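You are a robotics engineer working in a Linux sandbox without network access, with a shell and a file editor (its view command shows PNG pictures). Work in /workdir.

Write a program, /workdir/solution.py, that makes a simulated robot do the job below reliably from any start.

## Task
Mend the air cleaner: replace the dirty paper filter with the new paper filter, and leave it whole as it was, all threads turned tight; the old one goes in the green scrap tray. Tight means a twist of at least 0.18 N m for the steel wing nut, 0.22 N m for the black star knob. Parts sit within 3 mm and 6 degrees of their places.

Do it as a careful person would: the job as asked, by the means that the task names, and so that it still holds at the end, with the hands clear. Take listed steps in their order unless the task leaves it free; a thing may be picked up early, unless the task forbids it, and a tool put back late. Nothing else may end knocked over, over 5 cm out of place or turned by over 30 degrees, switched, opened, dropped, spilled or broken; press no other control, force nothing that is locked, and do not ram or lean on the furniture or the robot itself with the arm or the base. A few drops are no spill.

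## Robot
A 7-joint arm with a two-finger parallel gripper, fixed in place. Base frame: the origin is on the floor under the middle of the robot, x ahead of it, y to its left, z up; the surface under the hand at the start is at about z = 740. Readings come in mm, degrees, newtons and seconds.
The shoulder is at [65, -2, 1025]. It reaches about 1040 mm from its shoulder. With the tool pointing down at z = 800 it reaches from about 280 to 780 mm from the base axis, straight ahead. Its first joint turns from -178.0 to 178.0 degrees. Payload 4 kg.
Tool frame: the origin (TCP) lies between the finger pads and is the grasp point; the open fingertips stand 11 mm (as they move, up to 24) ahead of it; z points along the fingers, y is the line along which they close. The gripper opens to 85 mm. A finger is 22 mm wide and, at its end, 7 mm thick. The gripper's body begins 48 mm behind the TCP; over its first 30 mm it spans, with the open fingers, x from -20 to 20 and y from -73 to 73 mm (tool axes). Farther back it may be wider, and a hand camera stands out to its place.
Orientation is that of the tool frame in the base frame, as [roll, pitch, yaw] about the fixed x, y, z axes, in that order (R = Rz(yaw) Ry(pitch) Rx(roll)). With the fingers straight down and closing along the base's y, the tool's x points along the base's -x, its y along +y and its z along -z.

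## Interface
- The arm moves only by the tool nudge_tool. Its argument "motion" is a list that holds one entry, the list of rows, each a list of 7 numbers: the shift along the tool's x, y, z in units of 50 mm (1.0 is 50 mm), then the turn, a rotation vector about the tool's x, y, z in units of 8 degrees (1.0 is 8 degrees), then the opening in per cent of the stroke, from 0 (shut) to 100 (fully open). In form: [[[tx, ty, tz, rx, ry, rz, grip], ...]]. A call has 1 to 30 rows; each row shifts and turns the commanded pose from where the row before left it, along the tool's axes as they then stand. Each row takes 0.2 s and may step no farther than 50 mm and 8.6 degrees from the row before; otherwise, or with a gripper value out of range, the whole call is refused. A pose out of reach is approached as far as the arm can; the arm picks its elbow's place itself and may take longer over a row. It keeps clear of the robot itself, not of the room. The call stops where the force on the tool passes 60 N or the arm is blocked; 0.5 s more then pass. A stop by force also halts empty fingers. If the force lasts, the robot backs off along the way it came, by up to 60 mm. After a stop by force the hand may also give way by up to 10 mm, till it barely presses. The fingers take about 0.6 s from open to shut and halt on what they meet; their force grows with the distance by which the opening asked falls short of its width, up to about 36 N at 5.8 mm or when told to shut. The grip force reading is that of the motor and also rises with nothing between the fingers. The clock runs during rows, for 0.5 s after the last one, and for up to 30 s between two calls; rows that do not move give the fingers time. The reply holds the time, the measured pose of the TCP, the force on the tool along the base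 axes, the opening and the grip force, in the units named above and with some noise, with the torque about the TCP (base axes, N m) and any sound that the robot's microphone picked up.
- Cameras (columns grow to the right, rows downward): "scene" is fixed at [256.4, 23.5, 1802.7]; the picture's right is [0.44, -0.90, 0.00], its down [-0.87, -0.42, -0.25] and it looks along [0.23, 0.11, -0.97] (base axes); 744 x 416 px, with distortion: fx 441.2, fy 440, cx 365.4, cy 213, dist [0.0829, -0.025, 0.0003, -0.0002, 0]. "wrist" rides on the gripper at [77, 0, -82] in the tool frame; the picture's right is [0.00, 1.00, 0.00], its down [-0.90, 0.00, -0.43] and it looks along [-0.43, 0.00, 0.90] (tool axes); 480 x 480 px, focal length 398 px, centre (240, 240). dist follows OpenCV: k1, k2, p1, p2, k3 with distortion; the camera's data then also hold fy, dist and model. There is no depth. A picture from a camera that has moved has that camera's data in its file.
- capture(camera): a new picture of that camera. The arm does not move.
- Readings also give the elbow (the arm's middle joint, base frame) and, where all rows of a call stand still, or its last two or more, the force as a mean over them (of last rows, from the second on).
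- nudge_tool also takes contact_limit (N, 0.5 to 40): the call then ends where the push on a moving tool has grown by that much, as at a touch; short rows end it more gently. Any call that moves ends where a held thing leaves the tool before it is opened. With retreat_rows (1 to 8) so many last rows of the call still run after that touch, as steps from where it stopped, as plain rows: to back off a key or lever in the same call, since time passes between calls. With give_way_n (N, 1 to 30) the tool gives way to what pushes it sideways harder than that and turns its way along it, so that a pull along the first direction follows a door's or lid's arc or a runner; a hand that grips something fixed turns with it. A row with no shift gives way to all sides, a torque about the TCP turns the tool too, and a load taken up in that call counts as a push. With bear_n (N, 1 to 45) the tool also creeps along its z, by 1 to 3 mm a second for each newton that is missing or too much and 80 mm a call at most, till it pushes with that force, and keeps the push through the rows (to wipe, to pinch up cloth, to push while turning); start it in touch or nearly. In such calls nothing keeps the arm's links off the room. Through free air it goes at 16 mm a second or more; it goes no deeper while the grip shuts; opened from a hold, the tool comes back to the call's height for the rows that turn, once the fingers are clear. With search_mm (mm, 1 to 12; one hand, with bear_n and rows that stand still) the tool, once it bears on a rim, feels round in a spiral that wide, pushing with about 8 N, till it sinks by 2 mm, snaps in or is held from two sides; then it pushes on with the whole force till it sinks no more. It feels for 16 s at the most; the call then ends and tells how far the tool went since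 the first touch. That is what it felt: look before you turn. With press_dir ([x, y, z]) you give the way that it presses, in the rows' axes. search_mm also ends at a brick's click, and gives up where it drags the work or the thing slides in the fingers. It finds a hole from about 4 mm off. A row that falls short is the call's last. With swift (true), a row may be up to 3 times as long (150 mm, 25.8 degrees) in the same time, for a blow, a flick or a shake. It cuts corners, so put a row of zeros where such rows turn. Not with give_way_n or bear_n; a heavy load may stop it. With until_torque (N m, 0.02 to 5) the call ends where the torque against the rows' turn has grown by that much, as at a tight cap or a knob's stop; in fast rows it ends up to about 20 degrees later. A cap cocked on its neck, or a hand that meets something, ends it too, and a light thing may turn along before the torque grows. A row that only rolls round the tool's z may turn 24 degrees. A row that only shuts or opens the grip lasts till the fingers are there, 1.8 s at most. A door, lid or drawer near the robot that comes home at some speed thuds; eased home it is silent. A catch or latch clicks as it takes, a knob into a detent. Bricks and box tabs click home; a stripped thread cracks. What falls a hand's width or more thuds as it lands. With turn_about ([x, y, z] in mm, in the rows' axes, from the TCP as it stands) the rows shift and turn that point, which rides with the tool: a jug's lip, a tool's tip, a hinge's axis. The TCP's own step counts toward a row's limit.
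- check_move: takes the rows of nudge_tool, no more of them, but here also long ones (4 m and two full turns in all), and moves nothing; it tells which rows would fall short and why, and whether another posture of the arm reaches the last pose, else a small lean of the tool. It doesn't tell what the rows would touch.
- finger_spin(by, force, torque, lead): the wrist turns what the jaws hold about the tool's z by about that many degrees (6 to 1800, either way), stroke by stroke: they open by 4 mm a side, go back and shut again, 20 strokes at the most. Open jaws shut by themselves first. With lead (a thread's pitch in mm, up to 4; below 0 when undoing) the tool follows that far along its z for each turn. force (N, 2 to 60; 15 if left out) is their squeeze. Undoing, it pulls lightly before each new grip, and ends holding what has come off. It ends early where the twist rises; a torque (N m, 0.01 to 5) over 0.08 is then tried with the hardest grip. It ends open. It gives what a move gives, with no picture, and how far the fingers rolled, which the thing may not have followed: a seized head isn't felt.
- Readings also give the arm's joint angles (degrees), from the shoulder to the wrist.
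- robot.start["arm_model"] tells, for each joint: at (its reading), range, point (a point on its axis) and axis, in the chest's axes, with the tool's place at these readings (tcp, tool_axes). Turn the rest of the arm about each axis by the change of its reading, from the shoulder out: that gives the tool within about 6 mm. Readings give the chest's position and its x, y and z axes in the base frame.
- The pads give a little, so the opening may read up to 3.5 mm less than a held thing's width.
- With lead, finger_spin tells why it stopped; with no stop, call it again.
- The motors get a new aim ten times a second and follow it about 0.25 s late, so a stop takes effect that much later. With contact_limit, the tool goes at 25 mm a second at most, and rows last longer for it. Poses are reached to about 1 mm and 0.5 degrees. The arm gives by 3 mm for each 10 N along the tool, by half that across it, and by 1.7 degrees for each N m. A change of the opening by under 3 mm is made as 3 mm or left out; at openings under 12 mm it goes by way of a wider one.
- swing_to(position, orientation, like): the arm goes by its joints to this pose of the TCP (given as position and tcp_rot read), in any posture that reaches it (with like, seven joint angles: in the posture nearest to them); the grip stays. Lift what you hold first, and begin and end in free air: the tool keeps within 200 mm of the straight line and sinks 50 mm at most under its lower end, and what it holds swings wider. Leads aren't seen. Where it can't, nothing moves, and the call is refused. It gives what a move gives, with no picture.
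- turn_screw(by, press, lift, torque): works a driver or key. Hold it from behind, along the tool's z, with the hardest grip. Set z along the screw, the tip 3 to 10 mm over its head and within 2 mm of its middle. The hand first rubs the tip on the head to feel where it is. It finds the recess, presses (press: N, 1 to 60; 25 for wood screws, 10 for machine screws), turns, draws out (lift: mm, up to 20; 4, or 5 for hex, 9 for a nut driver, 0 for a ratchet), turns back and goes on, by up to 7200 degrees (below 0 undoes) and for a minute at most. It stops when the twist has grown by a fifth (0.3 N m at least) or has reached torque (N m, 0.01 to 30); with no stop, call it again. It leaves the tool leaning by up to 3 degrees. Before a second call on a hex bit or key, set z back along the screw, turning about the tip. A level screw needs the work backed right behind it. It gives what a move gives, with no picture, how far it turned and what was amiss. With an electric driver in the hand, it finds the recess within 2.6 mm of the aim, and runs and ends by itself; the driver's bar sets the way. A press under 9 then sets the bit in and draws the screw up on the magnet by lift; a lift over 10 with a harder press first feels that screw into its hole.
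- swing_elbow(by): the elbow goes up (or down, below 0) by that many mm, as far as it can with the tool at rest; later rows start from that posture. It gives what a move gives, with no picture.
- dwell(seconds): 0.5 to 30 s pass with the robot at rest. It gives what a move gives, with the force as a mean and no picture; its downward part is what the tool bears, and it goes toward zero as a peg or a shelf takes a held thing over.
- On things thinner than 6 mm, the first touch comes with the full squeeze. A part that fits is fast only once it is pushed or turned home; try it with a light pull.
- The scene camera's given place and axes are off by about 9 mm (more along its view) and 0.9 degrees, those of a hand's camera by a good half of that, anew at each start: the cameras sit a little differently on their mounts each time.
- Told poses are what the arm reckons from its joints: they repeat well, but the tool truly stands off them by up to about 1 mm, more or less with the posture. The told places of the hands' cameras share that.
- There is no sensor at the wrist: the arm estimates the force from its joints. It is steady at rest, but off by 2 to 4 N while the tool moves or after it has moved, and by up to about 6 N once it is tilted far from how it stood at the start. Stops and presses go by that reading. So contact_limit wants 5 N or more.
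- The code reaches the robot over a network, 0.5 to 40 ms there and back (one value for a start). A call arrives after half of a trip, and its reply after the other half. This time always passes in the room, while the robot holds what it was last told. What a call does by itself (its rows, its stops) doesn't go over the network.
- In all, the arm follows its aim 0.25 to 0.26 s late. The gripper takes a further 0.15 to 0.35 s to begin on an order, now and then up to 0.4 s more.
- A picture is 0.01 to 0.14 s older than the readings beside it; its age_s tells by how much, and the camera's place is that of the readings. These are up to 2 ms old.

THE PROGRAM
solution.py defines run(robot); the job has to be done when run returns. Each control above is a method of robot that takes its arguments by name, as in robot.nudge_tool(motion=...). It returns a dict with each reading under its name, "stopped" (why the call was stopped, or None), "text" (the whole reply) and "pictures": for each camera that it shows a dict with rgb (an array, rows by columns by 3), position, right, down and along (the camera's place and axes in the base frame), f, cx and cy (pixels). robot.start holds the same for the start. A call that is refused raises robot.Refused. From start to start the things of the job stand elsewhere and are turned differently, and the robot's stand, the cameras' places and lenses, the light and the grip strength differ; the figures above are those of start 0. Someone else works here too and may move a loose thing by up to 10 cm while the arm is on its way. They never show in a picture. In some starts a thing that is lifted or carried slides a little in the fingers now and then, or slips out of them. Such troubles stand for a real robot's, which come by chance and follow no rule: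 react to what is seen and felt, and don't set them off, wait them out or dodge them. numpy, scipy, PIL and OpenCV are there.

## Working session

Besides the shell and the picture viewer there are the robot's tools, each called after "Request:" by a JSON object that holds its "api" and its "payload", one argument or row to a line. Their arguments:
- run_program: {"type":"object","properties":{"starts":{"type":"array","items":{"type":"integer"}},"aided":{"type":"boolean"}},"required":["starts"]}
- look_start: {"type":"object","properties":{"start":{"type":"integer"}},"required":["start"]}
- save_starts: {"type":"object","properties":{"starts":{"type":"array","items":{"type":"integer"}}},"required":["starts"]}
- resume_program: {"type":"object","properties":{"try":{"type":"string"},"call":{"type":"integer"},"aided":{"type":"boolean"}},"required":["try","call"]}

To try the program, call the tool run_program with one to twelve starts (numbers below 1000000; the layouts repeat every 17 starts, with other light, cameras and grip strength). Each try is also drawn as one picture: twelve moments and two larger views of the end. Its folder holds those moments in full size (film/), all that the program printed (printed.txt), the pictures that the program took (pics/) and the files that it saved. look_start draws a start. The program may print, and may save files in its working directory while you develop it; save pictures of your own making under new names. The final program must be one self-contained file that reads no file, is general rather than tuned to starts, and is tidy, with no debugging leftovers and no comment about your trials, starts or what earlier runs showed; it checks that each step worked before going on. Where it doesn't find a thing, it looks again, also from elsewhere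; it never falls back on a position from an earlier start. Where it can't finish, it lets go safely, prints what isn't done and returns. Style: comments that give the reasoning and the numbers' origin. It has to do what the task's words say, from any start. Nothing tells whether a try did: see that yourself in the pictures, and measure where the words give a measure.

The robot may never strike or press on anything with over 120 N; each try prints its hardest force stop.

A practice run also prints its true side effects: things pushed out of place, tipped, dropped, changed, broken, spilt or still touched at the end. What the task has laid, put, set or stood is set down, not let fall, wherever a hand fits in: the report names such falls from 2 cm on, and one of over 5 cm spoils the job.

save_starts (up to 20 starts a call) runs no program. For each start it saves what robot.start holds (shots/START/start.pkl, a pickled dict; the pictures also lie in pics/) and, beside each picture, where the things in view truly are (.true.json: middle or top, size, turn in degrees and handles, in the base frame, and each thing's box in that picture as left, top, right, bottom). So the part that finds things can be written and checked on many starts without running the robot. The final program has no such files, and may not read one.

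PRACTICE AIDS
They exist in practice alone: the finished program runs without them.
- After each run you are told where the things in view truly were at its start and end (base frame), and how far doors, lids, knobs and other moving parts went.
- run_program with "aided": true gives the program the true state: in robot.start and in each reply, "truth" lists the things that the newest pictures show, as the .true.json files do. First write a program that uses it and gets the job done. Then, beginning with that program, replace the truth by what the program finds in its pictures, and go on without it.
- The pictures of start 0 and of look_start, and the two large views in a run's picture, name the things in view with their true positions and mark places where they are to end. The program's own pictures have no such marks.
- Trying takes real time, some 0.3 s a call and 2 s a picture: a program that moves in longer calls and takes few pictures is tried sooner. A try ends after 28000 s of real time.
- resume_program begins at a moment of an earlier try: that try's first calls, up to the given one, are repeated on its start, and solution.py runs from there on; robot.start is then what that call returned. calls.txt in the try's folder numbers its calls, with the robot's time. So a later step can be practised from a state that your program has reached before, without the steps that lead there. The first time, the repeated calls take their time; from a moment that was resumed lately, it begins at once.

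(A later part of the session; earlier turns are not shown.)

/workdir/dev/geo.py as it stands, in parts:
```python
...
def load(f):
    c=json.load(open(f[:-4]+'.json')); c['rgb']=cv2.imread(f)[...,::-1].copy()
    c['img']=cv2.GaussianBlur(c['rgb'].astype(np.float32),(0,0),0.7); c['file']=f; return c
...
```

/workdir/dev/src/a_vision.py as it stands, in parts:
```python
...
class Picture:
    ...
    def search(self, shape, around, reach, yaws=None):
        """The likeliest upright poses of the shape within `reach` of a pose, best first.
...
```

```bash
cd /workdir; cat dev/show.sh; cat dev/src/z_dev.py; ls runs | tail -3; dev/show.sh 21 2 905 1010
```

```text
#!/bin/bash
# show.sh run start from to : compact view of the log
sed -n "$3,$4p" runs/$(printf %03d $1)_start$2/printed.txt | sed -e 's/: the force on the tool changed.*//' -e 's/, /,/g' -e 's/^ *//' -e 's/ j7 [-0-9]*//' -e 's/ p0 / /' -e 's/ lean -\?0.0//' -e 's/ dyaw -\?0.0//' | cut -c1-200


# ======== development logging (not part of the final program)
import pickle, traceback, functools, time as _time
LOG = dict(pics=[], fits=[], truth=[])
_depth = [0]
def _f(v, n=1): return np.round(np.asarray(v, float), n).tolist()
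def _say(*a): print('  ' * _depth[0] + ' '.join(str(x) for x in a))
def _name(shape):
    for k, v in globals().items():
        if isinstance(v, Part) and v.shape is shape: return k
    return 'CLEANER'
_TRUTH = dict(KNOB='knob', COVER='cover', NUT='wing nut', RETAINER='retainer', FOAM='foam', DIRTY='dirty', NEW='new paper', TRAY='green scrap')
def _truth(p, name):
    for t in getattr(p, 'truth', None) or []:
        if _TRUTH.get(name, '?') in t['name'] and 'centre' in t: return 'T %s z%s y%s t%s' % (t['centre'][:2], t['foot_top_z'][0], t['yaw'], t['tilt'])
    return ''
def _wrap(cls, name, before=None, after=None, indent=False):
    f = getattr(cls, name)
    @functools.wraps(f)
    def g(self, *a, **k):
        if before: before(self, *a, **k)
        _depth[0] += indent
        try: r = f(self, *a, **k)
        finally: _depth[0] -= indent
        if after: after(self, r, *a, **k)
        return r
    setattr(cls, name, g)
def _arg(a): return a.name if isinstance(a, Part) else _f(a) if isinstance(a, (np.ndarray, float)) and np.size(a) < 4 else '' if isinstance(a, (Pose, Picture, list, Shape, np.ndarray)) else a
for _n in [n for n, v in vars(Job).items() if callable(v) and n not in ('__init__', 'look', 'travel_height', 'travel', 'held_pose', 'mend', 'lookout', 'let_go', 'grip_point', 'choose_hand', 'close_on', 'suspects', 'see_held', 'look_round')]:
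    _wrap(Job, _n, lambda s, *a, _n=_n, **k: _say('>', _n, *[_arg(x) for x in a], 't=%.0f' % s.arm.reading['clock']),
          lambda s, r, *a, _n=_n, **k: _say('<', _n, r if isinstance(r, (bool, np.bool_)) else _f(r, 2)) if isinstance(r, (bool, np.bool_, tuple, float)) else None, True)
def _looked(job, p, **k):
    p.n = len(LOG['pics']); r = p.raw; p.truth = r.get('truth'); LOG['job'] = job
    LOG['pics'].append({**{k: v for k, v in r.items() if k not in ('pictures', 'text')}, 'cam': {k: v for k, v in r['pictures']['wrist'].items() if k != 'rgb'},
                        'mount': job.camera.mount.copy(), 'margin': job.camera.margin,
                        'grasp': job.grasp and (_name(job.grasp.part.shape), job.grasp.offset.copy(), job.grasp.turn, job.grasp.level),
                        'loose': {_name(q.shape): (v.foot.copy(), v.yaw) for q, v in job.bench.loose.items()}})
_wrap(Picture, '__init__', lambda s, r, c: setattr(s, 'raw', r))
_wrap(Job, 'look', after=_looked)
_in = [0]
def _fitted(kind):
    def after(p, r, shape, around, *a, **k):
        if kind == 'find': _in[0] -= 1
        if _in[0]: return
        nm = _name(shape); d = p.tool.T @ (r.foot - around.foot)
        _say('#%d' % p.n, kind, nm, _f(r.foot), 'yaw %.1f' % (r.yaw % 360), 'dtool', _f(d, 2), 'dyaw %.1f' % (r.yaw - around.yaw), 'S %.2f' % r.score, _truth(p, nm))
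    return after
_wrap(Picture, 'find', lambda *a, **k: _in.__setitem__(0, _in[0] + 1), _fitted('find'))
_wrap(Picture, 'refine', after=_fitted('refine'))
def _heldtruth(arm):
    job = LOG.get('job')
    if not job or not job.grasp: return ''
    nm = _name(job.grasp.part.shape)
    for t in arm.reading.get('truth') or []:
        if _TRUTH[nm] in t['name'] and 'centre' in t:
            return 'H%s t%s y%s' % (_f(arm.tool.T @ (np.array(t['centre']) - arm.tcp)), t['tilt'], t['yaw'])
    return ''
def _moved(arm, poses, **k):
    if arm.reading['clock'] > _CAP: raise SystemError('time cap')
    x = arm.reading; e = Rotation.from_matrix(arm.tool @ arm.axes.T).as_rotvec(degrees=True)
    snd = [l[:90] for l in x['text'].split('\n') if 'sound' in l.lower() or 'hear' in l.lower()]
    _say('. %s y%.1f p%.0f' % (x['position'], arm.yaw, arm.pitch), 'e', _f(arm.tcp - arm.position), '%.1f' % e[2], 'F', x['contact_force'], 'Tz', x['wrist_torque'][2], 'w', x['gripper_width'], x['gripper_force'], 'j7 %.0f' % x['joint angles'][6], _heldtruth(arm),
         'n%d' % len(poses), *[f'{a[:2]}={b}' for a, b in k.items()], ('STOP ' + x['stopped'][8:70]) if x['stopped'] else '', *snd)
_CAP = 3000
_follow = Arm.follow
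def _logged_follow(arm, poses, **k):
    try: return _follow(arm, poses, **k)
    finally: _moved(arm, poses, **k)
Arm.follow = _logged_follow
_held = Job.see_held
def _see_held(job):
    _in[0] += 1; r = None
    try:
        r = _held(job); return r
    finally: _in[0] = 0; _say('#%d held' % (len(LOG['pics']) - 1), r if r is None else _f(r, 2), _heldtruth(job.arm))
Job.see_held = _see_held
_tri = triangulate
def triangulate(pictures, shape, place, offsets, most):
    t = _time.time(); r = _tri(pictures, shape, place, offsets, most)
    _say('#%d triangulate' % pictures[0].n, _name(shape), 'at', _f(place), '->', _f(r.foot), 'mid', _f(r.to_base(shape.height / 2 * UP)), 'lean %.0f way %.0f S %.2f' % (r.lean, bearing(r.axes[:, 2]), r.score), '%.0fs' % (_time.time() - t), next(filter(None, (_truth(p, _name(shape)) for p in pictures)), ''))
    return r
_lab = label_bearing
def label_bearing(pictures, foot):
    r = _lab(pictures, foot); _say('label', r, _truth(pictures[0], 'COVER')); return r
_wrap(Bench, 'still_free', after=lambda s, r, p, *a: _say('#%d still_free' % p.n, r))
_wrap(Bench, 'strays', after=lambda s, r, p, *a: _say('#%d strays' % p.n, [_f(x[:2], 0) for x in r]))
_wrap(Arm, 'swing', after=lambda s, *a: _say('swung', s.reading['joint angles'], s.reading['clock'], _f(s.tcp - s.position), s.reading['stopped']))
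_wrap(Job, 'adjust', after=lambda s, *a, **k: _say('mount', _f(s.camera.mount, 2), 'stud', _f(s.bench.stud.foot, 2), '%.1f' % s.bench.stud.yaw, 'wood', _f(s.camera.wood, 2)))
_run = run
def run(robot):
    try: _run(robot)
    except Exception: print(traceback.format_exc()[-1500:])
    finally:
        job = LOG.pop('job', None)
        if job: LOG.update(wood=job.camera.wood, mount=job.camera.mount, map=(job.bench.wood, job.bench.other), stud=job.bench.stud and job.bench.stud.foot)
        pickle.dump(LOG, open('log.pkl', 'wb'))
        print(' ' * 2000)
        print('END', job and job.arm.reading['clock'])
021_start3
021_start5
021_start8
. [577.5,203.6,1003.3] y-203.5 e [-0.0,0.0,0.6] 0.0 F [0.8,0.8,1.5] Tz 0.07 w 84.8 0.2  n12 
. [577.5,203.6,1003.0] y-293.5 e [-0.0,0.0,0.3] 0.0 F [0.3,1.8,1.2] Tz 0.14 w 84.8 0.0  n12 
#122 triangulate COVER at [577.5,203.5,740.3] -> [627.1,240.7,776.4] mid [586.1,208.6,776.3] lean 90 way -142 S 0.77 27s T [586.0,208.0] z730.0 y-53.0 t90
> right cover  t=1204
. [577.5,203.4,1002.9] y-293.5 e [-0.0,-0.2,0.2] 0.2 F [0.1,1.8,1.1] Tz 0.14 w 84.8 0.0  n1 
. [572.6,197.9,1002.8] y-142.0 p-55 e [0.1,-0.1,0.1] -0.3 F [0.3,-0.2,2.1] Tz 0.33 w 84.8 0.1  n21 
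. [572.0,198.4,853.9] y-142.0 p-55 e [-0.5,0.4,-0.6] -0.2 F [0.2,-1.2,3.3] Tz 0.41 w 84.8 0.1  n30 co=6.0 
. [572.2,197.8,819.9] y-142.0 p-55 e [-0.3,-0.2,0.0] -0.2 F [1.7,1.7,2.1] Tz 0.33 w 84.8 0.0  n7 co=6.0 
. [572.3,197.7,784.6] y-142.0 p-55 e [-0.2,-0.3,-0.3] -0.3 F [-1.0,0.9,2.8] Tz 0.18 w 84.8 0.1  n18 co=6.0 
. [572.3,197.6,784.7] y-142.0 p-55 e [-0.2,-0.4,-0.2] -0.3 F [-0.8,0.9,3.3] Tz 0.17 w 72.0 35.8  n1 
> park t=1252
. [572.3,197.5,993.2] y-142.0 p-55 e [-0.2,-0.5,0.6] 0.1 F [0.9,0.4,0.2] Tz 0.11 w 72.0 35.5 H[1.5,-1.2,19.9] t90 y-52.0 n9 
. [463.0,105.9,993.4] y-198.7 p35 e [0.4,-0.1,0.7] 0.1 F [1.4,-0.6,0.7] Tz -0.11 w 72.0 35.4 H[1.4,0.3,20.3] t0 y-38.0 n14 
#126 still_free True
> set_down [510.0,90.0,740.3] -198.7 35.0 t=1260
. [462.5,105.2,992.2] y-198.7 p35 e [-55.4,17.9,-0.5] 0.0 F [0.8,-0.1,1.2] Tz 0.04 w 72.0 35.2 H[1.8,0.5,19.8] t0 y-38.0 n3 
. [463.3,105.4,844.2] y-198.7 p35 e [-54.6,18.1,-0.7] 0.0 F [1.7,0.7,3.2] Tz 0.12 w 72.0 35.5 H[0.9,-0.0,20.3] t0 y-38.0 n30 co=6.0 
. [463.2,105.2,829.2] y-198.7 p35 e [-54.7,17.9,-0.9] 0.0 F [1.9,0.5,3.9] Tz 0.16 w 72.0 35.3 H[1.2,0.7,20.1] t0 y-38.0 n3 co=6.0 
. [463.3,105.0,809.3] y-198.7 p35 e [-54.6,17.7,-0.0] 0.1 F [2.3,0.4,3.9] Tz 0.16 w 72.0 35.2 H[1.1,0.5,20.3] t0 y-38.0 n25 co=6.0 STOP in row 25
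. [463.3,104.9,809.3] y-198.7 p35 e [-54.6,17.6,-0.1] 0.1 F [2.4,0.2,4.0] Tz 0.13 w 72.0 35.5 H[1.1,0.5,20.3] t0 y-38.0 n4 co=6.0 STOP in row 4
. [463.3,104.9,809.3] y-198.7 p35 e [-54.6,17.6,-0.1] 0.1 F [2.5,0.3,4.0] Tz 0.14 w 72.0 35.2 H[1.1,0.5,20.3] t0 y-38.0 n1 
. [463.3,104.9,809.4] y-198.7 p35 e [-54.6,17.6,-0.0] 0.1 F [2.4,0.1,3.5] Tz 0.12 w 85.3 0.1 H[1.2,0.5,20.4] t0 y-38.0 n1 
. [463.4,105.0,889.1] y-198.7 p35 e [-54.5,17.7,-0.2] 0.1 F [1.3,-0.7,0.0] Tz -0.12 w 85.3 0.0  n6 
> locate cover t=1280
#127 find COVER [455.0,108.6,740.3] yaw 300.7 dtool [-0.55,-0.85,0.39] S 0.71 T [453.0,108.0] z740.0 y-38.0 t0
> install cover t=1280
> bring cover t=1280
> pick cover t=1280
. [463.5,105.1,889.1] y-198.7 p35 e [-54.4,17.8,-0.2] 0.1 F [1.1,-0.3,-0.1] Tz -0.07 w 85.3 0.2  n1 
. [462.5,104.9,961.1] y-198.7 p35 e [-55.4,17.6,0.2] 0.0 F [0.4,-0.9,1.1] Tz -0.21 w 85.3 0.1  n3 
. [398.9,126.5,959.9] y-164.3 e [-56.1,17.9,-1.0] 0.2 F [1.8,-0.7,-0.1] Tz 0.06 w 85.3 0.0  n7 
> locate cover t=1284
#128 find COVER [455.5,110.3,740.3] yaw 300.7 dtool [0.99,-1.44,0.0] S 0.87 T [453.0,108.0] z740.0 y-38.0 t0
. [399.9,128.0,960.8] y-164.3 e [-55.6,17.7,-0.1] 0.1 F [1.6,-0.8,-1.5] Tz 0.02 w 85.3 0.1  n1 
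. [400.4,127.9,889.0] y-164.3 e [-55.1,17.6,-0.3] 0.2 F [-1.1,1.8,1.9] Tz 0.16 w 84.8 0.2  n15 co=6.0 
> locate cover t=1288
#129 find COVER [455.4,109.8,740.3] yaw 300.7 dtool [-0.29,0.42,-0.0] S 0.95 T [453.0,108.0] z740.0 y-38.0 t0
. [400.4,128.0,889.4] y-164.3 e [-55.0,18.2,0.1] 0.1 F [-1.1,1.7,1.8] Tz 0.16 w 85.3 0.1  n1 
. [400.6,127.4,875.9] y-164.3 e [-54.8,17.6,-0.4] 0.1 F [1.3,-0.1,2.9] Tz 0.13 w 85.3 0.1  n3 co=6.0 
. [400.8,127.8,811.9] y-164.3 e [-54.6,18.0,-0.4] 0.2 F [1.8,-0.5,2.2] Tz 0.14 w 85.3 0.0  n22 co=6.0 
#130 find COVER [455.5,109.6,740.3] yaw 300.7 dtool [0.06,0.15,-0.0] S 0.83 T [453.0,108.0] z740.0 y-38.0 t0
. [400.1,126.8,960.7] y-164.3 e [-55.3,17.0,-0.2] 0.1 F [0.0,-0.2,1.0] Tz -0.03 w 84.8 0.1  n6 
. [400.2,126.8,960.4] y-164.3 e [-55.2,17.0,-0.5] 0.1 F [0.0,-0.1,0.8] Tz -0.02 w 84.8 0.1  n1 
> locate cover t=1298
#131 find COVER [455.4,109.8,740.3] yaw 300.7 dtool [0.03,-0.05,-0.0] S 0.86 T [453.0,108.0] z740.0 y-38.0 t0
. [400.0,128.0,960.6] y-164.3 e [-55.4,18.1,-0.3] 0.1 F [1.2,-0.3,1.6] Tz -0.03 w 85.3 0.1  n1 
. [400.5,127.7,888.8] y-164.3 e [-54.9,17.8,-0.5] 0.1 F [1.3,-0.9,2.9] Tz 0.19 w 84.8 0.0  n15 co=6.0 
> locate cover t=1302
#132 find COVER [455.4,109.8,740.3] yaw 300.7 dtool [0.03,0.07,0.0] S 0.95 T [453.0,108.0] z740.0 y-38.0 t0
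. [400.4,127.9,889.1] y-164.3 e [-55.0,18.1,-0.2] 0.1 F [1.2,-0.8,2.9] Tz 0.19 w 85.3 0.1  n1 
. [400.5,127.4,875.8] y-164.3 e [-54.9,17.6,-0.5] 0.1 F [-0.3,1.4,2.8] Tz 0.11 w 85.3 0.1  n3 co=6.0 
. [400.8,127.8,811.7] y-164.3 e [-54.6,18.0,-0.6] 0.1 F [-1.3,0.2,1.0] Tz 0.09 w 84.8 0.1  n22 co=6.0 
#133 find COVER [455.4,109.9,740.3] yaw 300.7 dtool [-0.06,-0.11,-0.01] S 0.83 T [453.0,108.0] z740.0 y-38.0 t0
. [399.6,127.6,960.3] y-164.3 e [-55.8,17.8,-0.6] -0.0 F [0.6,0.6,-0.5] Tz 0.06 w 85.3 0.2  n6 
. [399.7,127.6,960.4] y-164.3 e [-55.7,17.8,-0.5] 0.1 F [0.4,0.2,-0.4] Tz 0.06 w 85.3 0.0  n1 
> locate cover t=1312
#134 find COVER [455.5,109.9,740.3] yaw 300.7 dtool [0.08,-0.07,-0.0] S 0.85 T [453.0,108.0] z740.0 y-38.0 t0
. [399.7,127.6,960.3] y-164.3 e [-55.8,17.7,-0.6] 0.1 F [0.4,0.3,-0.3] Tz 0.06 w 85.3 0.0  n1 
. [400.3,127.6,888.8] y-164.3 e [-55.2,17.7,-0.5] 0.1 F [0.9,1.3,1.2] Tz 0.23 w 85.3 0.1  n15 co=6.0 
> locate cover t=1316
#135 find COVER [455.4,110.0,740.3] yaw 300.7 dtool [-0.04,-0.19,-0.0] S 0.95 T [453.0,108.0] z740.0 y-38.0 t0
. [400.2,127.7,889.1] y-164.3 e [-55.2,17.6,-0.2] 0.1 F [1.0,1.1,1.3] Tz 0.23 w 85.3 0.2  n1 
. [400.1,127.2,875.6] y-164.3 e [-55.3,17.1,-0.7] -0.0 F [1.4,0.6,2.5] Tz 0.13 w 85.3 0.1  n3 co=6.0 
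. [400.6,128.3,811.7] y-164.3 e [-54.8,18.2,-0.6] 0.1 F [0.0,1.3,3.3] Tz 0.04 w 84.8 0.0  n22 co=6.0 
#136 find COVER [455.4,109.8,740.3] yaw 300.7 dtool [-0.05,0.26,-0.01] S 0.83 T [453.0,108.0] z740.0 y-38.0 t0
. [399.9,127.7,960.9] y-164.3 e [-55.5,17.6,-0.0] -0.0 F [-0.1,1.2,-0.1] Tz -0.09 w 85.3 0.1  n6 
. [400.0,127.7,960.4] y-164.3 e [-55.4,17.6,-0.5] -0.0 F [0.2,1.6,-0.5] Tz -0.07 w 85.3 0.1  n1 
> locate cover t=1325
#137 find COVER [455.5,110.1,740.3] yaw 300.7 dtool [0.07,-0.05,-0.0] S 0.85 T [453.0,108.0] z740.0 y-38.0 t0
. [400.1,127.6,960.5] y-164.3 e [-55.3,17.5,-0.4] 0.1 F [0.1,1.7,-0.4] Tz -0.07 w 85.3 0.0  n1 
. [400.5,128.3,889.0] y-164.3 e [-54.9,18.2,-0.3] 0.1 F [1.1,1.7,3.2] Tz 0.14 w 85.3 0.0  n15 co=6.0 
> locate cover t=1330
#138 find COVER [455.7,109.9,740.3] yaw 300.7 dtool [0.14,0.25,0.0] S 0.94 T [453.0,108.0] z740.0 y-38.0 t0
. [400.4,128.2,888.7] y-164.3 e [-55.3,18.3,-0.6] 0.1 F [0.7,1.8,3.2] Tz 0.12 w 84.8 0.0  n1 
. [400.8,127.4,876.0] y-164.3 e [-54.9,17.5,-0.3] -0.0 F [1.1,-0.3,3.1] Tz 0.16 w 85.3 0.1  n3 co=6.0 
. [400.9,127.2,811.7] y-164.3 e [-54.8,17.3,-0.6] -0.0 F [0.7,0.5,3.2] Tz 0.14 w 85.3 0.1  n22 co=6.0 
#139 find COVER [455.6,110.0,740.3] yaw 300.7 dtool [-0.07,-0.11,-0.01] S 0.86 T [454.0,108.0] z740.0 y-38.0 t0
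. [399.9,127.8,960.8] y-164.3 e [-55.8,17.9,-0.1] 0.1 F [0.3,-0.3,2.1] Tz -0.04 w 85.3 0.0  n6 
. [399.9,127.7,960.3] y-164.3 e [-55.8,17.8,-0.6] -0.0 F [0.5,-0.6,2.3] Tz -0.03 w 85.3 0.1  n1 
> locate cover t=1339
#140 find COVER [455.7,110.0,740.3] yaw 300.7 dtool [0.11,-0.13,-0.0] S 0.85 T [454.0,108.0] z740.0 y-38.0 t0
. [400.7,127.9,960.4] y-164.3 e [-55.1,17.8,-0.5] -0.0 F [0.2,-1.2,1.5] Tz 0.01 w 85.3 0.0  n1 
. [400.8,128.2,888.7] y-164.3 e [-55.0,18.1,-0.6] -0.0 F [1.1,1.6,2.7] Tz 0.18 w 84.8 0.0  n15 co=6.0 
> locate cover t=1344
#141 find COVER [455.8,109.9,740.3] yaw 300.7 dtool [0.02,0.14,-0.0] S 0.95 T [454.0,108.0] z740.0 y-38.0 t0
. [400.8,128.3,888.9] y-164.3 e [-55.0,18.4,-0.4] 0.1 F [1.1,1.7,2.6] Tz 0.17 w 85.3 0.0  n1 
. [401.0,127.4,876.2] y-164.3 e [-54.8,17.5,-0.1] -0.0 F [1.0,1.9,2.0] Tz 0.17 w 84.8 0.1  n3 co=6.0 
. [401.2,127.4,812.1] y-164.3 e [-54.6,17.5,-0.2] -0.0 F [0.0,0.2,2.3] Tz 0.16 w 85.3 0.1  n22 co=6.0 
#142 find COVER [455.6,109.8,740.3] yaw 300.7 dtool [-0.2,0.09,-0.01] S 0.86 T [454.0,108.0] z740.0 y-38.0 t0
. [400.3,127.6,961.1] y-164.3 e [-55.5,17.7,0.2] 0.1 F [0.0,0.0,1.0] Tz 0.1 w 85.3 0.0  n6 
. [400.3,127.4,960.6] y-164.3 e [-55.5,17.5,-0.3] 0.1 F [0.3,-0.1,1.1] Tz 0.12 w 85.3 0.1  n1 
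> locate cover t=1353
#143 find COVER [455.7,110.3,740.3] yaw 300.7 dtool [0.02,-0.43,-0.0] S 0.84 T [454.0,108.0] z740.0 y-38.0 t0
. [400.3,127.4,960.6] y-164.3 e [-55.4,17.0,-0.3] 0.1 F [0.3,0.0,1.3] Tz 0.12 w 85.3 0.0  n1 
. [400.9,128.5,889.1] y-164.3 e [-54.8,18.1,-0.2] -0.0 F [2.8,0.9,1.1] Tz 0.15 w 85.3 0.1  n15 co=6.0 
> locate cover t=1357
#144 find COVER [455.8,109.8,740.3] yaw 300.7 dtool [-0.04,0.54,-0.0] S 0.96 T [454.0,108.0] z740.0 y-38.0 t0
. [401.3,127.3,889.2] y-164.3 e [-54.5,17.5,-0.1] -0.0 F [2.2,1.1,2.2] Tz 0.14 w 85.3 0.1  n1 
. [401.2,127.5,875.6] y-164.3 e [-54.6,17.7,-0.7] -0.0 F [1.8,2.2,2.2] Tz 0.19 w 84.8 0.1  n3 co=6.0 
. [400.9,127.5,811.7] y-164.3 e [-54.9,17.7,-0.6] -0.0 F [1.9,0.3,3.6] Tz 0.14 w 84.8 0.0  n22 co=6.0 
#145 find COVER [455.6,109.9,740.3] yaw 300.7 dtool [-0.22,-0.15,-0.01] S 0.84 T [454.0,108.0] z740.0 y-38.0 t0
To fit the cover went wrong: the cover could not be picked up.
> recover cover t=1364
> unload t=1364
. [401.0,127.9,812.0] y-164.3 e [-54.8,18.1,-0.3] 0.1 F [1.9,0.2,3.7] Tz 0.15 w 85.3 0.1  n1 
. [401.0,127.8,812.0] y-164.3 e [-54.8,18.0,-0.3] 0.1 F [2.0,0.2,3.6] Tz 0.15 w 85.3 0.0  n1 
```

```bash
cd /workdir; ls runs/021_start2 | head; grep -n -i "short\|reach" runs/021_start2/calls.txt | head -10 | cut -c1-400; sed -n 1,5p runs/021_start2/calls.txt | cut -c1-300; grep -l -i "short" runs/*/calls.txt | head -20
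```

```text
calls.txt
film
film.png
log.pkl
pics
printed.txt
solution.py
1 1.2 s nudge_tool
2 9.0 s swing_to
3 10.5 s nudge_tool
4 10.5 s capture
5 13.6 s nudge_tool
```

```bash
cd /workdir; for s in 2 5 8 12; do echo == $s; python - <<EOF
import re
prev=None
for i,l in enumerate(open('runs/021_start$s/printed.txt')):
    m=re.search(r' e \[([-\d., ]+)\] ([-\d.]+)',l)
    if m:
        e=[float(x) for x in m.group(1).split(',')]; n=sum(x*x for x in e)**.5
        if prev is not None and abs(n-prev)>5: print(i+1,l.strip()[:200])
        prev=n
EOF
done
```

```text
== 2
920 . [462.5, 105.2, 992.2] y-198.7 p35 e [-55.4, 17.9, -0.5] 0.0 F [0.8, -0.1, 1.2] Tz 0.04 w 72.0 35.2 j7 -175 H[1.8, 0.5, 19.8] t0 y-38.0 n3
1109 . [379.4, 17.7, 1139.4] y-161.9 p-25 e [16.7, -81.5, -0.9] 70.8 F [0.0, -0.1, 2.9] Tz 0.1 w 84.8 0.0 j7 -60  n5
1111 . [395.5, 63.0, 1139.4] y-164.2 p-25 e [-14.3, -35.9, -0.9] 70.7 F [1.3, -1.0, 2.6] Tz 0.21 w 85.3 0.0 j7 -68  n2
1113 . [406.1, 122.7, 1001.5] y-164.9 p0 e [-63.6, 12.4, -1.2] 70.8 F [-2.0, 1.8, 0.3] Tz 0.06 w 85.3 0.0 j7 -74  n4
1123 . [401.9, 110.1, 959.6] y-164.7 p0 e [-53.9, 0.3, -1.3] 70.6 F [0.2, 2.0, 1.8] Tz 0.12 w 85.3 0.1 j7 -65  n17
1204 . [383.4, 18.7, 1140.0] y-162.9 p-25 e [18.1, -75.3, -0.3] 70.7 F [2.3, 0.5, 1.1] Tz 0.13 w 84.8 0.0 j7 -62  n5
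1206 . [393.1, 59.1, 1139.2] y-164.2 p-25 e [-13.0, -38.6, -1.2] 70.6 F [0.3, 1.3, 1.9] Tz 0.13 w 85.3 0.0 j7 -66  n2
1208 . [405.2, 116.3, 1001.6] y-164.9 p0 e [-58.5, 7.2, -1.1] 70.8 F [1.5, 0.5, 0.2] Tz 0.11 w 85.3 0.1 j7 -70  n4
1218 . [403.6, 103.8, 960.5] y-164.7 p0 e [-46.9, -3.9, -0.4] 70.7 F [0.8, 0.4, 2.0] Tz 0.06 w 85.3 0.0 j7 -62  n17
1298 . [388.0, 16.4, 1139.9] y-163.7 p-25 e [23.0, -72.9, -0.4] 70.6 F [2.3, -1.2, 1.7] Tz 0.04 w 85.3 0.1 j7 -60  n5
1300 . [393.0, 53.9, 1140.2] y-164.2 p-25 e [-8.5, -42.7, -0.2] 70.7 F [0.5, -0.2, 2.1] Tz 0.16 w 84.8 0.1 j7 -66  n1
1302 . [403.5, 113.3, 1002.4] y-164.6 p0 e [-55.9, 3.6, -0.3] 70.4 F [0.1, -0.4, 1.7] Tz 0.11 w 85.3 0.0 j7 -71  n4
1312 . [402.8, 99.9, 960.6] y-164.5 p0 e [-43.7, -7.1, -0.3] 70.6 F [0.4, 1.8, 2.3] Tz 0.12 w 85.3 0.0 j7 -61  n17
1392 . [391.6, 16.0, 1138.3] y-164.2 p-25 e [27.3, -69.8, -2.0] 70.6 F [1.1, -0.2, 3.5] Tz 0.09 w 84.8 0.0 j7 -58  n5
1394 . [395.6, 108.2, 1001.8] y-163.5 p0 e [-56.9, -7.9, -0.9] 70.5 F [1.5, 0.9, 2.1] Tz -0.08 w 85.3 0.1 j7 -63  n5
1404 . [400.9, 94.8, 960.1] y-164.5 p0 e [-40.6, -12.5, -0.8] 70.6 F [0.9, 0.7, 1.0] Tz 0.07 w 84.8 0.0 j7 -62  n17
1428 . [402.6, 93.9, 960.0] y-164.5 p0 e [-38.0, -13.3, -0.9] 70.4 F [-0.9, -0.7, -0.4] Tz 0.08 w 85.3 0.0 j7 -64  n5
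1452 . [403.0, 93.6, 959.8] y-164.5 p0 e [-37.2, -12.9, -1.1] 70.3 F [1.0, 1.9, 0.2] Tz -0.07 w 85.3 0.0 j7 -65  n5
1485 . [395.4, 17.5, 1138.2] y-165.0 p-25 e [28.2, -64.9, -2.1] 70.7 F [-0.1, -2.2, 3.3] Tz 0.04 w 85.3 0.0 j7 -60  n5
1487 . [398.9, 101.7, 1001.9] y-163.8 p0 e [-48.5, -10.9, -0.8] 70.3 F [0.3, 0.8, 3.5] Tz 0.04 w 85.3 0.1 j7 -64  n5
1497 . [404.1, 91.5, 960.8] y-164.6 p0 e [-34.5, -14.0, -0.1] 70.6 F [0.3, -0.3, 2.8] Tz 0.02 w 85.3 0.0 j7 -59  n17
1508 . [402.7, 91.1, 959.1] y-164.6 p0 e [-34.9, -14.9, -1.8] 70.4 F [0.3, -1.4, 2.0] Tz 0.0 w 85.3 0.1 j7 -60  n5
1520 . [402.7, 88.6, 960.3] y-164.6 p0 e [-33.2, -16.3, -0.6] 70.3 F [0.7, -1.0, 0.7] Tz 0.1 w 85.3 0.2 j7 -60  n5
1558 . [403.4, 84.0, 960.2] y-164.6 p0 e [-27.9, -20.0, -0.7] 70.4 F [0.0, -1.2, -0.5] Tz -0.07 w 85.3 0.1 j7 -61  n6
== 5
562 . [550.9, -14.1, 973.9] y-287.6 p-65 e [-3.5, -15.6, 0.0] -10.0 F [1.9, 1.7, 1.9] Tz -0.13 w 85.2 0.0 j7 -152  n10
563 . [562.6, 10.0, 895.1] y-287.6 p-65 e [8.2, 8.6, 68.1] -10.1 F [1.7, 0.9, 3.6] Tz -0.07 w 85.2 0.1 j7 -160  n30 co=6.0
565 . [567.4, 18.0, 872.3] y-287.6 p-65 e [13.1, 16.6, 0.0] -9.9 F [1.3, -0.3, 3.0] Tz -0.15 w 85.2 0.1 j7 -162  n18 co=6.0 STOP in row 3: the force on the tool changed by as much as was aske
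566 . [550.2, 33.4, 874.8] y-287.6 p-65 e [-4.1, 32.0, 2.5] -8.7 F [-30.2, 15.2, 11.7] Tz 0.54 w 21.2 24.1 j7 -163  n1
568 . [538.8, -36.5, 1027.7] y-287.6 p-65 e [-15.5, -37.9, -10.7] -10.1 F [0.6, 1.4, 0.1] Tz -0.05 w 0.0 27.0 j7 -146 H[-182.2, -4.2, 189.2] t98 y-3.0 n7
577 . [477.4, -71.4, 1078.1] y-184.4 p-25 e [-7.6, -38.5, -62.2] -44.9 F [1.5, 0.5, 0.3] Tz -0.23 w 84.8 0.1 j7 -38  n14
587 . [594.3, -75.8, 939.2] y-287.2 p-65 e [39.6, -78.9, -34.7] -50.1 F [0.5, 0.2, 0.5] Tz -0.15 w 84.8 0.2 j7 -152  n10
588 . [611.6, -67.3, 905.5] y-287.2 p-65 e [56.8, -70.4, 77.4] -50.1 F [0.6, 1.2, 2.7] Tz 0.02 w 84.8 0.0 j7 -154  n30 co=6.0
590 . [621.5, -62.1, 884.8] y-287.2 p-65 e [66.7, -65.2, 116.0] -50.0 F [1.0, -0.8, 1.9] Tz -0.24 w 84.8 0.2 j7 -155  n18 co=6.0
598 . [561.1, -88.3, 984.2] y-287.2 p-65 e [6.3, -91.5, 96.2] -50.0 F [1.0, 1.4, -0.8] Tz -0.13 w 64.0 0.0 j7 -161  n30 co=6.0
599 . [505.1, -112.4, 1071.3] y-287.2 p-65 e [-49.7, -115.5, 76.0] -49.8 F [1.1, 0.0, -0.4] Tz -0.15 w 64.0 0.2 j7 -148  n27 co=6.0
602 . [425.8, -164.5, 1140.5] y-186.4 p-25 e [-133.6, -108.6, 0.2] -77.8 F [1.3, 0.1, 1.1] Tz -0.17 w 85.2 0.1 j7 -80  n14
604 . [370.2, -67.4, 1112.2] y-194.4 p-25 e [-84.4, 34.0, -28.1] -77.7 F [2.5, -0.2, 1.9] Tz -0.23 w 85.2 0.0 j7 -110  n3
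606 . [423.6, -98.8, 1072.8] y-185.6 p0 e [-135.8, -49.5, 98.9] -87.4 F [0.9, 1.8, 0.9] Tz -0.36 w 85.2 0.0 j7 -85  n6
614 . [423.4, -98.7, 1072.7] y-287.2 p-65 e [-133.3, -101.9, 98.8] -53.8 F [1.5, 0.6, 0.0] Tz -0.21 w 85.2 0.1 j7 -176  n10
615 . [424.8, -98.6, 1073.0] y-287.2 p-65 e [-131.8, -101.8, 247.7] -53.8 F [1.0, 0.0, 0.0] Tz -0.15 w 85.2 0.0 j7 -176  n30 co=6.0
616 . [424.7, -98.6, 1072.9] y-287.2 p-65 e [-132.0, -101.9, 267.4] -53.8 F [0.9, 0.0, 0.1] Tz -0.15 w 85.2 0.0 j7 -176  n4 co=6.0
617 . [424.7, -98.6, 1073.0] y-287.2 p-65 e [-132.0, -101.8, 302.5] -53.8 F [0.9, 0.0, 0.0] Tz -0.15 w 85.2 0.1 j7 -176  n18 co=6.0
625 . [377.2, -90.7, 1067.8] y-287.2 p-65 e [-179.5, -94.0, 179.0] -53.8 F [3.0, 0.1, 1.2] Tz -0.33 w 64.0 0.1 j7 -173  n30 co=6.0
626 . [377.5, -90.7, 1067.9] y-287.2 p-65 e [-179.2, -94.0, 72.6] -53.8 F [3.0, 0.2, 1.2] Tz -0.34 w 64.0 0.0 j7 -173  n27 co=6.0
629 . [377.5, -90.7, 1067.9] y-195.4 p-25 e [-4.6, -2.0, -72.4] -150.2 F [3.0, 0.2, 1.1] Tz -0.34 w 85.2 0.1 j7 -173  n13
633 . [402.7, -119.8, 1039.5] y-185.5 p0 e [-160.8, -71.5, 65.6] 169.3 F [1.4, 1.0, 1.8] Tz -0.18 w 85.2 0.1 j7 -157  n8
641 . [402.9, -120.2, 1039.6] y-287.2 p-65 e [-154.2, -123.0, 65.7] -66.9 F [0.4, 0.3, 1.1] Tz -0.19 w 85.2 0.0 j7 -176  n10
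642 . [402.9, -120.2, 1039.6] y-287.2 p-65 e [-154.2, -123.0, 213.8] -66.9 F [0.4, 0.3, 1.1] Tz -0.19 w 85.2 0.0 j7 -176  n30 co=6.0
643 . [402.9, -120.2, 1039.6] y-287.2 p-65 e [-154.2, -123.0, 233.6] -66.9 F [0.4, 0.2, 1.1] Tz -0.19 w 85.2 0.1 j7 -176  n4 co=6.0
644 . [402.9, -120.2, 1039.6] y-287.2 p-65 e [-154.1, -123.0, 268.5] -66.9 F [0.3, 0.3, 1.1] Tz -0.18 w 85.2 0.0 j7 -176  n18 co=6.0
652 . [395.5, -116.8, 1037.5] y-287.2 p-65 e [-161.5, -119.6, 148.4] -66.9 F [0.8, -0.4, 2.2] Tz -0.14 w 63.6 0.2 j7 -175  n30 co=6.0
653 . [395.5, -116.9, 1037.4] y-287.2 p-65 e [-161.5, -119.7, 42.1] -67.0 F [0.8, -0.5, 2.3] Tz -0.13 w 63.6 0.0 j7 -175  n27 co=6.0
656 . [395.1, -116.7, 1037.3] y-199.7 p-25 e [32.5, -8.6, -103.0] 148.8 F [0.9, -0.9, 1.2] Tz -0.1 w 84.8 0.1 j7 -175  n13
658 . [395.4, -121.1, 1028.3] y-185.5 p0 e [-177.0, -71.7, 54.4] 152.2 F [2.2, 0.3, 0.8] Tz -0.31 w 84.8 0.1 j7 -174  n7
666 . [395.8, -121.1, 1028.9] y-287.3 p-65 e [-161.2, -123.6, 54.9] -70.2 F [0.3, 0.0, 0.4] Tz -0.23 w 84.8 0.1 j7 -175  n10
667 . [395.8, -121.1, 1028.9] y-287.3 p-65 e [-161.2, -123.5, 203.2] -70.2 F [0.3, -0.1, 0.4] Tz -0.23 w 84.8 0.0 j7 -175  n30 co=6.0
668 . [395.8, -121.1, 1028.9] y-287.3 p-65 e [-161.2, -123.6, 223.0] -70.1 F [0.3, -0.1, 0.4] Tz -0.23 w 84.8 0.1 j7 -175  n4 co=6.0
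669 . [395.8, -121.1, 1028.9] y-287.3 p-65 e [-161.2, -123.5, 258.0] -70.2 F [0.4, 0.0, 0.4] Tz -0.24 w 84.8 0.0 j7 -175  n18 co=6.0
676 . [391.6, -119.1, 1027.4] y-287.3 p-65 e [-165.4, -121.6, 138.4] -70.1 F [1.1, 0.2, 1.8] Tz -0.23 w 64.0 0.1 j7 -175  n30 co=6.0
677 . [391.6, -119.1, 1027.4] y-287.3 p-65 e [-165.4, -121.5, 32.1] -70.2 F [1.1, 0.2, 1.7] Tz -0.24 w 64.0 0.1 j7 -175  n27 co=6.0
== 8
1008 . [726.2, 157.0, 957.9] y-158.3 p-40 e [-24.2, -23.2, -2.1] -123.3 F [-1.7, -0.3, -1.3] Tz -0.02 w 84.8 0.1 j7 -121  n19
1009 . [736.3, 195.1, 901.1] y-158.3 p-40 e [-14.1, 14.9, 90.2] -123.1 F [-1.3, 0.5, -0.3] Tz 0.13 w 84.8 0.1 j7 -124  n30 co=6.0
1011 . [739.9, 215.2, 870.5] y-158.3 p-40 e [-10.6, 35.0, 99.6] -122.9 F [-1.8, -0.7, -0.4] Tz 0.04 w 84.8 0.0 j7 -125  n18 co=6.0
1019 . [717.9, 146.7, 967.5] y-158.3 p-40 e [-32.6, -33.5, 76.9] -122.9 F [-1.3, 0.8, -0.1] Tz 0.18 w 45.6 0.0 j7 -118  n30 co=6.0
1020 . [698.0, 88.5, 1051.1] y-158.3 p-40 e [-52.5, -91.7, 56.7] -122.8 F [-1.6, 0.5, -1.4] Tz -0.15 w 45.6 0.1 j7 -113  n26 co=6.0
1023 . [700.8, 82.8, 1071.1] y-162.3 p-25 e [34.7, -110.2, -68.3] -122.6 F [-1.0, -0.1, -1.1] Tz 0.04 w 84.8 0.0 j7 -114  n5
1025 . [627.2, 173.0, 1097.7] y-172.0 p-25 e [-0.9, 93.2, -41.7] -122.4 F [-0.8, 0.4, -1.1] Tz -0.05 w 84.8 0.1 j7 -129  n3
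1036 . [664.7, 94.9, 875.0] y-177.9 p-45 e [-95.8, -67.8, -85.0] -93.3 F [-1.4, 0.5, -0.6] Tz -0.02 w 84.8 0.0 j7 -84  n17
1037 . [681.7, 142.7, 759.3] y-177.9 p-45 e [-78.7, -20.0, 0.0] -93.3 F [-2.0, -0.4, 0.6] Tz 0.06 w 84.8 0.2 j7 -93  n30 co=6.0 STOP in row 28: the force on the tool changed by as much as was ask
1038 . [675.9, 125.8, 800.1] y-177.9 p-45 e [-84.6, -36.9, -3.8] -93.3 F [-1.3, 1.0, -1.6] Tz -0.16 w 84.8 0.1 j7 -90  n9 co=6.0
1039 . [680.5, 138.9, 767.8] y-177.9 p-45 e [-79.9, -23.8, -1.1] -93.3 F [-2.2, -0.5, -1.0] Tz 0.16 w 84.8 0.0 j7 -92  n18 co=6.0
1047 . [664.5, 94.2, 877.1] y-177.9 p-45 e [-95.9, -68.5, -10.4] -93.3 F [-2.4, 0.9, -0.4] Tz 0.18 w 46.4 0.1 j7 -84  n30 co=6.0
1048 . [649.8, 53.1, 974.3] y-177.9 p-45 e [-110.6, -109.6, -20.1] -93.3 F [-2.0, 0.8, -2.4] Tz -0.01 w 46.4 0.2 j7 -79  n27 co=6.0
1051 . [600.5, 139.1, 1160.8] y-167.3 p-25 e [-11.9, 14.2, 21.4] -93.4 F [-1.0, -0.2, -1.5] Tz 0.15 w 85.2 0.1 j7 -75  n6
1053 . [526.2, 172.0, 1164.5] y-174.8 p-25 e [-58.7, 123.8, 25.1] -93.5 F [-0.4, 1.0, -0.4] Tz -0.02 w 85.2 0.1 j7 -84  n3
1055 . [652.6, 100.1, 943.6] y-166.8 p0 e [-77.1, -56.7, -4.1] -93.3 F [-2.0, -0.4, -1.4] Tz -0.14 w 85.2 0.1 j7 -46  n7
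1064 . [668.6, 59.3, 929.9] y-174.8 p-10 e [-98.0, -117.5, -30.1] -93.0 F [-2.1, 1.0, -1.6] Tz -0.11 w 85.2 0.1 j7 -52  n16
1065 . [689.3, 114.8, 797.3] y-174.8 p-10 e [-77.3, -62.0, -17.0] -93.1 F [-1.4, -0.1, -0.9] Tz -0.13 w 85.2 0.1 j7 -52  n30 co=6.0
1067 . [694.8, 131.1, 760.4] y-174.8 p-10 e [-71.7, -45.7, -14.0] -93.1 F [-2.8, -0.1, -1.2] Tz 0.09 w 85.2 0.1 j7 -53  n18 co=6.0
1075 . [678.6, 85.7, 870.1] y-174.8 p-10 e [-86.6, -90.7, -23.7] -93.2 F [-1.2, 0.9, -0.9] Tz -0.02 w 45.6 0.0 j7 -52  n30 co=6.0
1076 . [664.2, 49.2, 961.8] y-174.8 p-10 e [-99.8, -126.9, -31.5] -93.2 F [-1.2, 0.8, -2.1] Tz -0.26 w 45.6 0.1 j7 -53  n25 co=6.0
1079 . [592.4, 126.9, 1142.7] y-168.3 p-25 e [-33.8, 9.8, 3.3] -93.3 F [-0.4, 2.1, -1.9] Tz -0.11 w 84.3 0.1 j7 -67  n6
1081 . [521.8, 159.8, 1146.7] y-175.3 p-25 e [-76.0, 115.5, 7.3] -93.1 F [-1.0, 0.4, -0.7] Tz -0.01 w 84.8 0.0 j7 -76  n2
1083 . [651.2, 99.3, 931.3] y-166.9 p0 e [-78.7, -56.2, -17.1] -93.1 F [-2.4, 0.4, -0.6] Tz -0.18 w 84.8 0.0 j7 -42  n7
1092 . [663.0, 67.6, 932.6] y-176.8 p-45 e [-95.5, -102.1, -27.4] -93.0 F [-1.4, 0.2, -0.7] Tz 0.01 w 84.3 0.0 j7 -82  n17
1093 . [682.8, 123.6, 797.6] y-176.8 p-45 e [-75.7, -46.1, -15.7] -93.3 F [-0.9, 0.6, 0.3] Tz 0.1 w 84.3 0.2 j7 -91  n30 co=6.0
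1095 . [689.4, 139.9, 759.5] y-176.8 p-45 e [-69.1, -29.8, -9.1] -93.2 F [-2.7, -2.0, 3.5] Tz 0.21 w 84.8 1.2 j7 -94  n18 co=6.0
1106 . [662.0, 69.5, 943.7] y-176.8 p-45 e [-96.5, -100.2, -16.3] -92.9 F [0.3, 0.9, -1.3] Tz -0.07 w 84.8 0.0 j7 -82  n8
1107 . [604.6, 131.4, 1155.8] y-167.0 p-25 e [-14.4, 1.8, 16.4] -93.1 F [-2.6, 1.1, -1.3] Tz -0.02 w 84.8 0.0 j7 -76  n6
1109 . [651.8, 102.1, 942.0] y-166.8 p0 e [-78.0, -54.6, -5.8] -93.2 F [-1.8, 0.5, -2.6] Tz -0.15 w 84.8 0.1 j7 -46  n6
1118 . [667.4, 60.9, 940.5] y-174.7 p-10 e [-99.0, -115.0, -19.5] -92.9 F [-1.9, 1.0, -0.6] Tz -0.18 w 84.8 0.0 j7 -54  n16
1119 . [687.6, 117.7, 807.7] y-174.7 p-10 e [-78.8, -58.2, -6.5] -93.1 F [-1.3, -0.2, -1.3] Tz -0.07 w 84.8 0.1 j7 -53  n30 co=6.0
1121 . [693.3, 132.9, 771.2] y-174.7 p-10 e [-73.2, -43.0, -3.1] -93.1 F [-1.2, 0.4, -0.4] Tz -0.09 w 84.8 0.1 j7 -54  n18 co=6.0
1128 . [676.4, 88.0, 880.9] y-174.7 p-10 e [-88.8, -87.6, -12.9] -93.1 F [-1.0, 1.3, -2.5] Tz -0.23 w 45.6 0.0 j7 -53  n30 co=6.0
1129 . [661.9, 50.7, 970.5] y-174.7 p-10 e [-102.3, -124.6, -23.0] -93.1 F [-0.2, 0.4, -2.2] Tz 0.11 w 45.6 0.1 j7 -55  n25 co=6.0
== 12
```

```bash
cd /workdir; python - <<'EOF'
import pickle,glob
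f=sorted(glob.glob('shots/*/start.pkl'))[0]
s=pickle.load(open(f,'rb'))
import pprint
pprint.pprint(s['arm_model'],width=200,compact=True)
print([k for k in s])
EOF
python - <<'EOF'
import pickle
L=pickle.load(open('/workdir/runs/021_start2/log.pkl','rb'))
for n in (122,125,126,127,128,148): print(n,L['pics'][n]['position'],L['pics'][n]['tcp_rot'],L['pics'][n]['joint angles'])
L=pickle.load(open('/workdir/runs/021_start5/log.pkl','rb'))
for n in range(60,75): print(n,L['pics'][n]['position'],L['pics'][n]['tcp_rot'],L['pics'][n]['joint angles'])
L=pickle.load(open('/workdir/runs/021_start8/log.pkl','rb'))
for n in range(138,156): print(n,L['pics'][n]['position'],L['pics'][n]['tcp_rot'],L['pics'][n]['joint angles'])
EOF
```

```text
{'at': [65.13, 4.68, -1.15, 82.05, 0.06, 93.29, 113.79],
 'axis': [[0.0, 0.0, 1.0], [-0.9072, 0.4206, 0.0], [-0.0343, -0.074, -0.9967], [-0.9155, 0.4023, 0.0016], [-0.4017, -0.914, -0.0571], [-0.9155, 0.4024, 0.0006], [0.0007, 0.0, 1.0]],
 'point': [[60.0, 0.0, -128.4], [64.9, -2.3, 0.0], [77.9, 10.6, 209.7], [79.3, 28.8, 419.4], [157.2, 221.8, 431.3], [199.6, 318.7, 437.3], [199.3, 318.8, 269.9]],
 'range': [[-175.0, 175.0], [-126.0, 126.0], [-175.0, 175.0], [2.0, 145.0], [-175.0, 175.0], [-117.0, 117.0], [-175.0, 175.0]],
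 'slides': [False, False, False, False, False, False, False],
 'tcp': [199.2, 318.8, 127.8],
 'tool_axes': [[-1.0, -0.0011, 0.0007], [-0.0011, 1.0, 0.0], [-0.0007, 0.0, -1.0]]}
['stopped', 'text', 'clock', 'position', 'tcp_rot', 'contact_force', 'wrist_torque', 'gripper_width', 'gripper_force', 'joint angles', 'elbow', 'chest position', 'chest axes', 'pictures', 'arm_model']
122 [577.3, 203.1, 1003.0] [179.7, 0.0, 156.6] [-6.1, 51.0, -69.3, 62.9, 46.6, 92.2, 106.1]
125 [577.5, 203.6, 1003.0] [-179.9, 0.1, -113.5] [16.3, 36.2, -9.9, 64.0, 5.9, 80.0, -138.8]
126 [463.0, 105.9, 993.4] [-179.8, 34.9, -18.5] [31.8, 49.9, 59.9, 68.9, 140.5, -117.5, -175.5]
127 [463.4, 105.0, 889.1] [-179.6, 34.9, -18.4] [32.1, 57.3, 57.5, 76.8, 136.8, -106.0, -170.7]
128 [398.9, 126.5, 959.9] [179.9, -0.3, 15.9] [77.5, 29.6, 82.6, 110.6, 148.2, -68.3, -147.3]
148 [413.4, 120.6, 1002.0] [179.8, 0.0, 149.4] [73.1, 22.0, 74.4, 103.5, 157.5, -71.6, -23.0]
60 [549.8, 61.2, 857.4] [-179.8, 0.0, 7.0] [10.0, 36.2, 5.0, 92.7, -4.0, 51.3, 3.6]
61 [436.0, -98.6, 1140.5] [179.8, -25.0, -14.4] [-0.3, -8.2, 12.2, 101.8, 3.0, 61.3, -2.6]
62 [549.8, -45.5, 973.5] [179.8, 0.0, 129.9] [-19.6, 30.1, -22.7, 82.4, 11.8, 69.8, 125.4]
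63 [550.1, -45.6, 973.9] [-179.8, -0.1, 39.8] [-5.4, 28.2, 0.3, 82.6, -0.4, 69.3, 45.6]
64 [549.9, -45.7, 973.7] [179.9, -0.1, -50.4] [7.8, 28.7, 20.9, 83.4, -10.3, 69.8, -36.1]
65 [550.2, -45.1, 973.8] [-179.8, 0.1, -140.4] [20.4, 31.8, 42.2, 84.1, -21.8, 72.3, -116.3]
66 [498.7, 1.4, 1141.0] [-179.8, -25.2, 0.2] [74.5, -7.0, 67.9, 96.8, 9.6, 60.8, -7.9]
67 [543.0, -41.9, 975.2] [-179.9, -0.1, 130.1] [12.3, 28.4, 27.3, 84.9, -13.4, 70.1, 147.0]
68 [543.8, -41.5, 975.3] [-179.9, 0.1, 40.2] [24.7, 32.8, 49.2, 85.1, -25.2, 73.8, 67.3]
69 [543.5, -41.6, 975.0] [180.0, 0.3, -49.9] [33.7, 41.5, 71.5, 85.5, -39.5, 81.6, -10.7]
70 [543.6, -41.5, 974.9] [-179.8, -0.2, -139.9] [37.4, 53.8, 91.8, 85.9, -53.7, 93.6, -89.6]
71 [498.2, 1.8, 1140.8] [180.0, -25.0, 0.2] [114.0, 5.0, 122.7, 96.7, -8.7, 61.5, 10.7]
72 [545.4, -45.1, 973.5] [179.9, 0.1, 130.0] [132.9, -51.4, 96.8, 85.6, 51.1, 87.3, 94.7]
73 [545.2, -44.4, 974.5] [-179.7, 0.0, 39.4] [137.7, -39.4, 118.3, 85.0, 34.8, 76.6, 17.3]
74 [544.8, -45.1, 974.3] [-180.0, 0.0, -50.3] [148.6, -31.3, 142.2, 84.9, 19.7, 70.6, -59.3]
138 [591.6, 251.1, 767.3] [179.9, 0.2, 25.7] [23.9, 54.3, -2.7, 73.8, 2.9, 52.1, -1.5]
139 [525.5, 204.5, 1139.5] [-179.9, -24.8, 23.7] [17.8, 9.1, -6.8, 84.6, 1.4, 61.5, -1.0]
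140 [722.1, 174.9, 956.7] [179.9, -0.1, 150.0] [12.7, 63.4, -13.7, 17.9, 12.2, 99.2, 133.0]
141 [721.8, 174.9, 957.2] [-179.8, 0.1, 59.7] [14.0, 63.5, -5.4, 16.8, 4.9, 100.0, 44.2]
142 [722.0, 174.4, 955.7] [-180.0, 0.0, -30.1] [15.1, 62.6, 2.9, 18.6, -2.6, 98.8, -44.3]
143 [722.5, 174.8, 956.6] [-179.8, 0.0, -120.4] [16.5, 62.5, 11.7, 18.9, -10.3, 98.8, -133.1]
144 [656.5, 137.9, 1139.1] [179.8, -24.9, 13.3] [9.2, 23.7, -6.3, 64.7, 3.5, 66.8, -1.8]
145 [726.6, 156.8, 954.5] [179.8, 0.0, 148.3] [10.7, 63.1, -16.1, 19.3, 14.3, 98.1, 132.3]
146 [727.1, 156.8, 955.2] [-179.9, -0.1, 58.1] [12.0, 63.2, -7.4, 18.0, 6.5, 98.9, 43.8]
147 [727.1, 157.0, 955.5] [180.0, 0.0, -31.8] [13.3, 62.9, 1.3, 18.2, -1.1, 98.9, -44.7]
148 [727.0, 157.3, 954.7] [-179.8, -0.1, -121.6] [14.7, 62.5, 9.9, 19.0, -8.7, 98.6, -133.1]
149 [665.0, 148.3, 1139.0] [-179.9, -25.3, 13.8] [-14.8, 35.0, -60.0, 61.7, 39.4, 74.3, -22.3]
150 [729.8, 155.2, 948.3] [179.8, -0.1, 148.3] [6.8, 67.6, -54.5, 17.8, 50.0, 101.4, 126.8]
151 [729.8, 156.4, 948.0] [179.7, 0.1, 58.1] [7.4, 66.9, -49.2, 18.0, 45.4, 100.7, 37.0]
152 [730.2, 155.2, 947.8] [-180.0, 0.0, -32.1] [7.9, 66.7, -43.8, 17.0, 40.3, 100.6, -51.9]
153 [730.0, 155.9, 948.4] [-179.8, -0.1, -122.1] [8.5, 66.1, -38.4, 17.2, 35.4, 100.1, -141.3]
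154 [700.8, 82.8, 1071.1] [-178.8, -1.3, -107.3] [8.3, 59.9, 11.5, 2.4, -9.3, 117.2, -114.2]
155 [627.2, 173.0, 1097.7] [177.5, -1.5, -115.9] [20.4, 47.3, 17.5, 25.2, -13.8, 111.3, -128.7]
```

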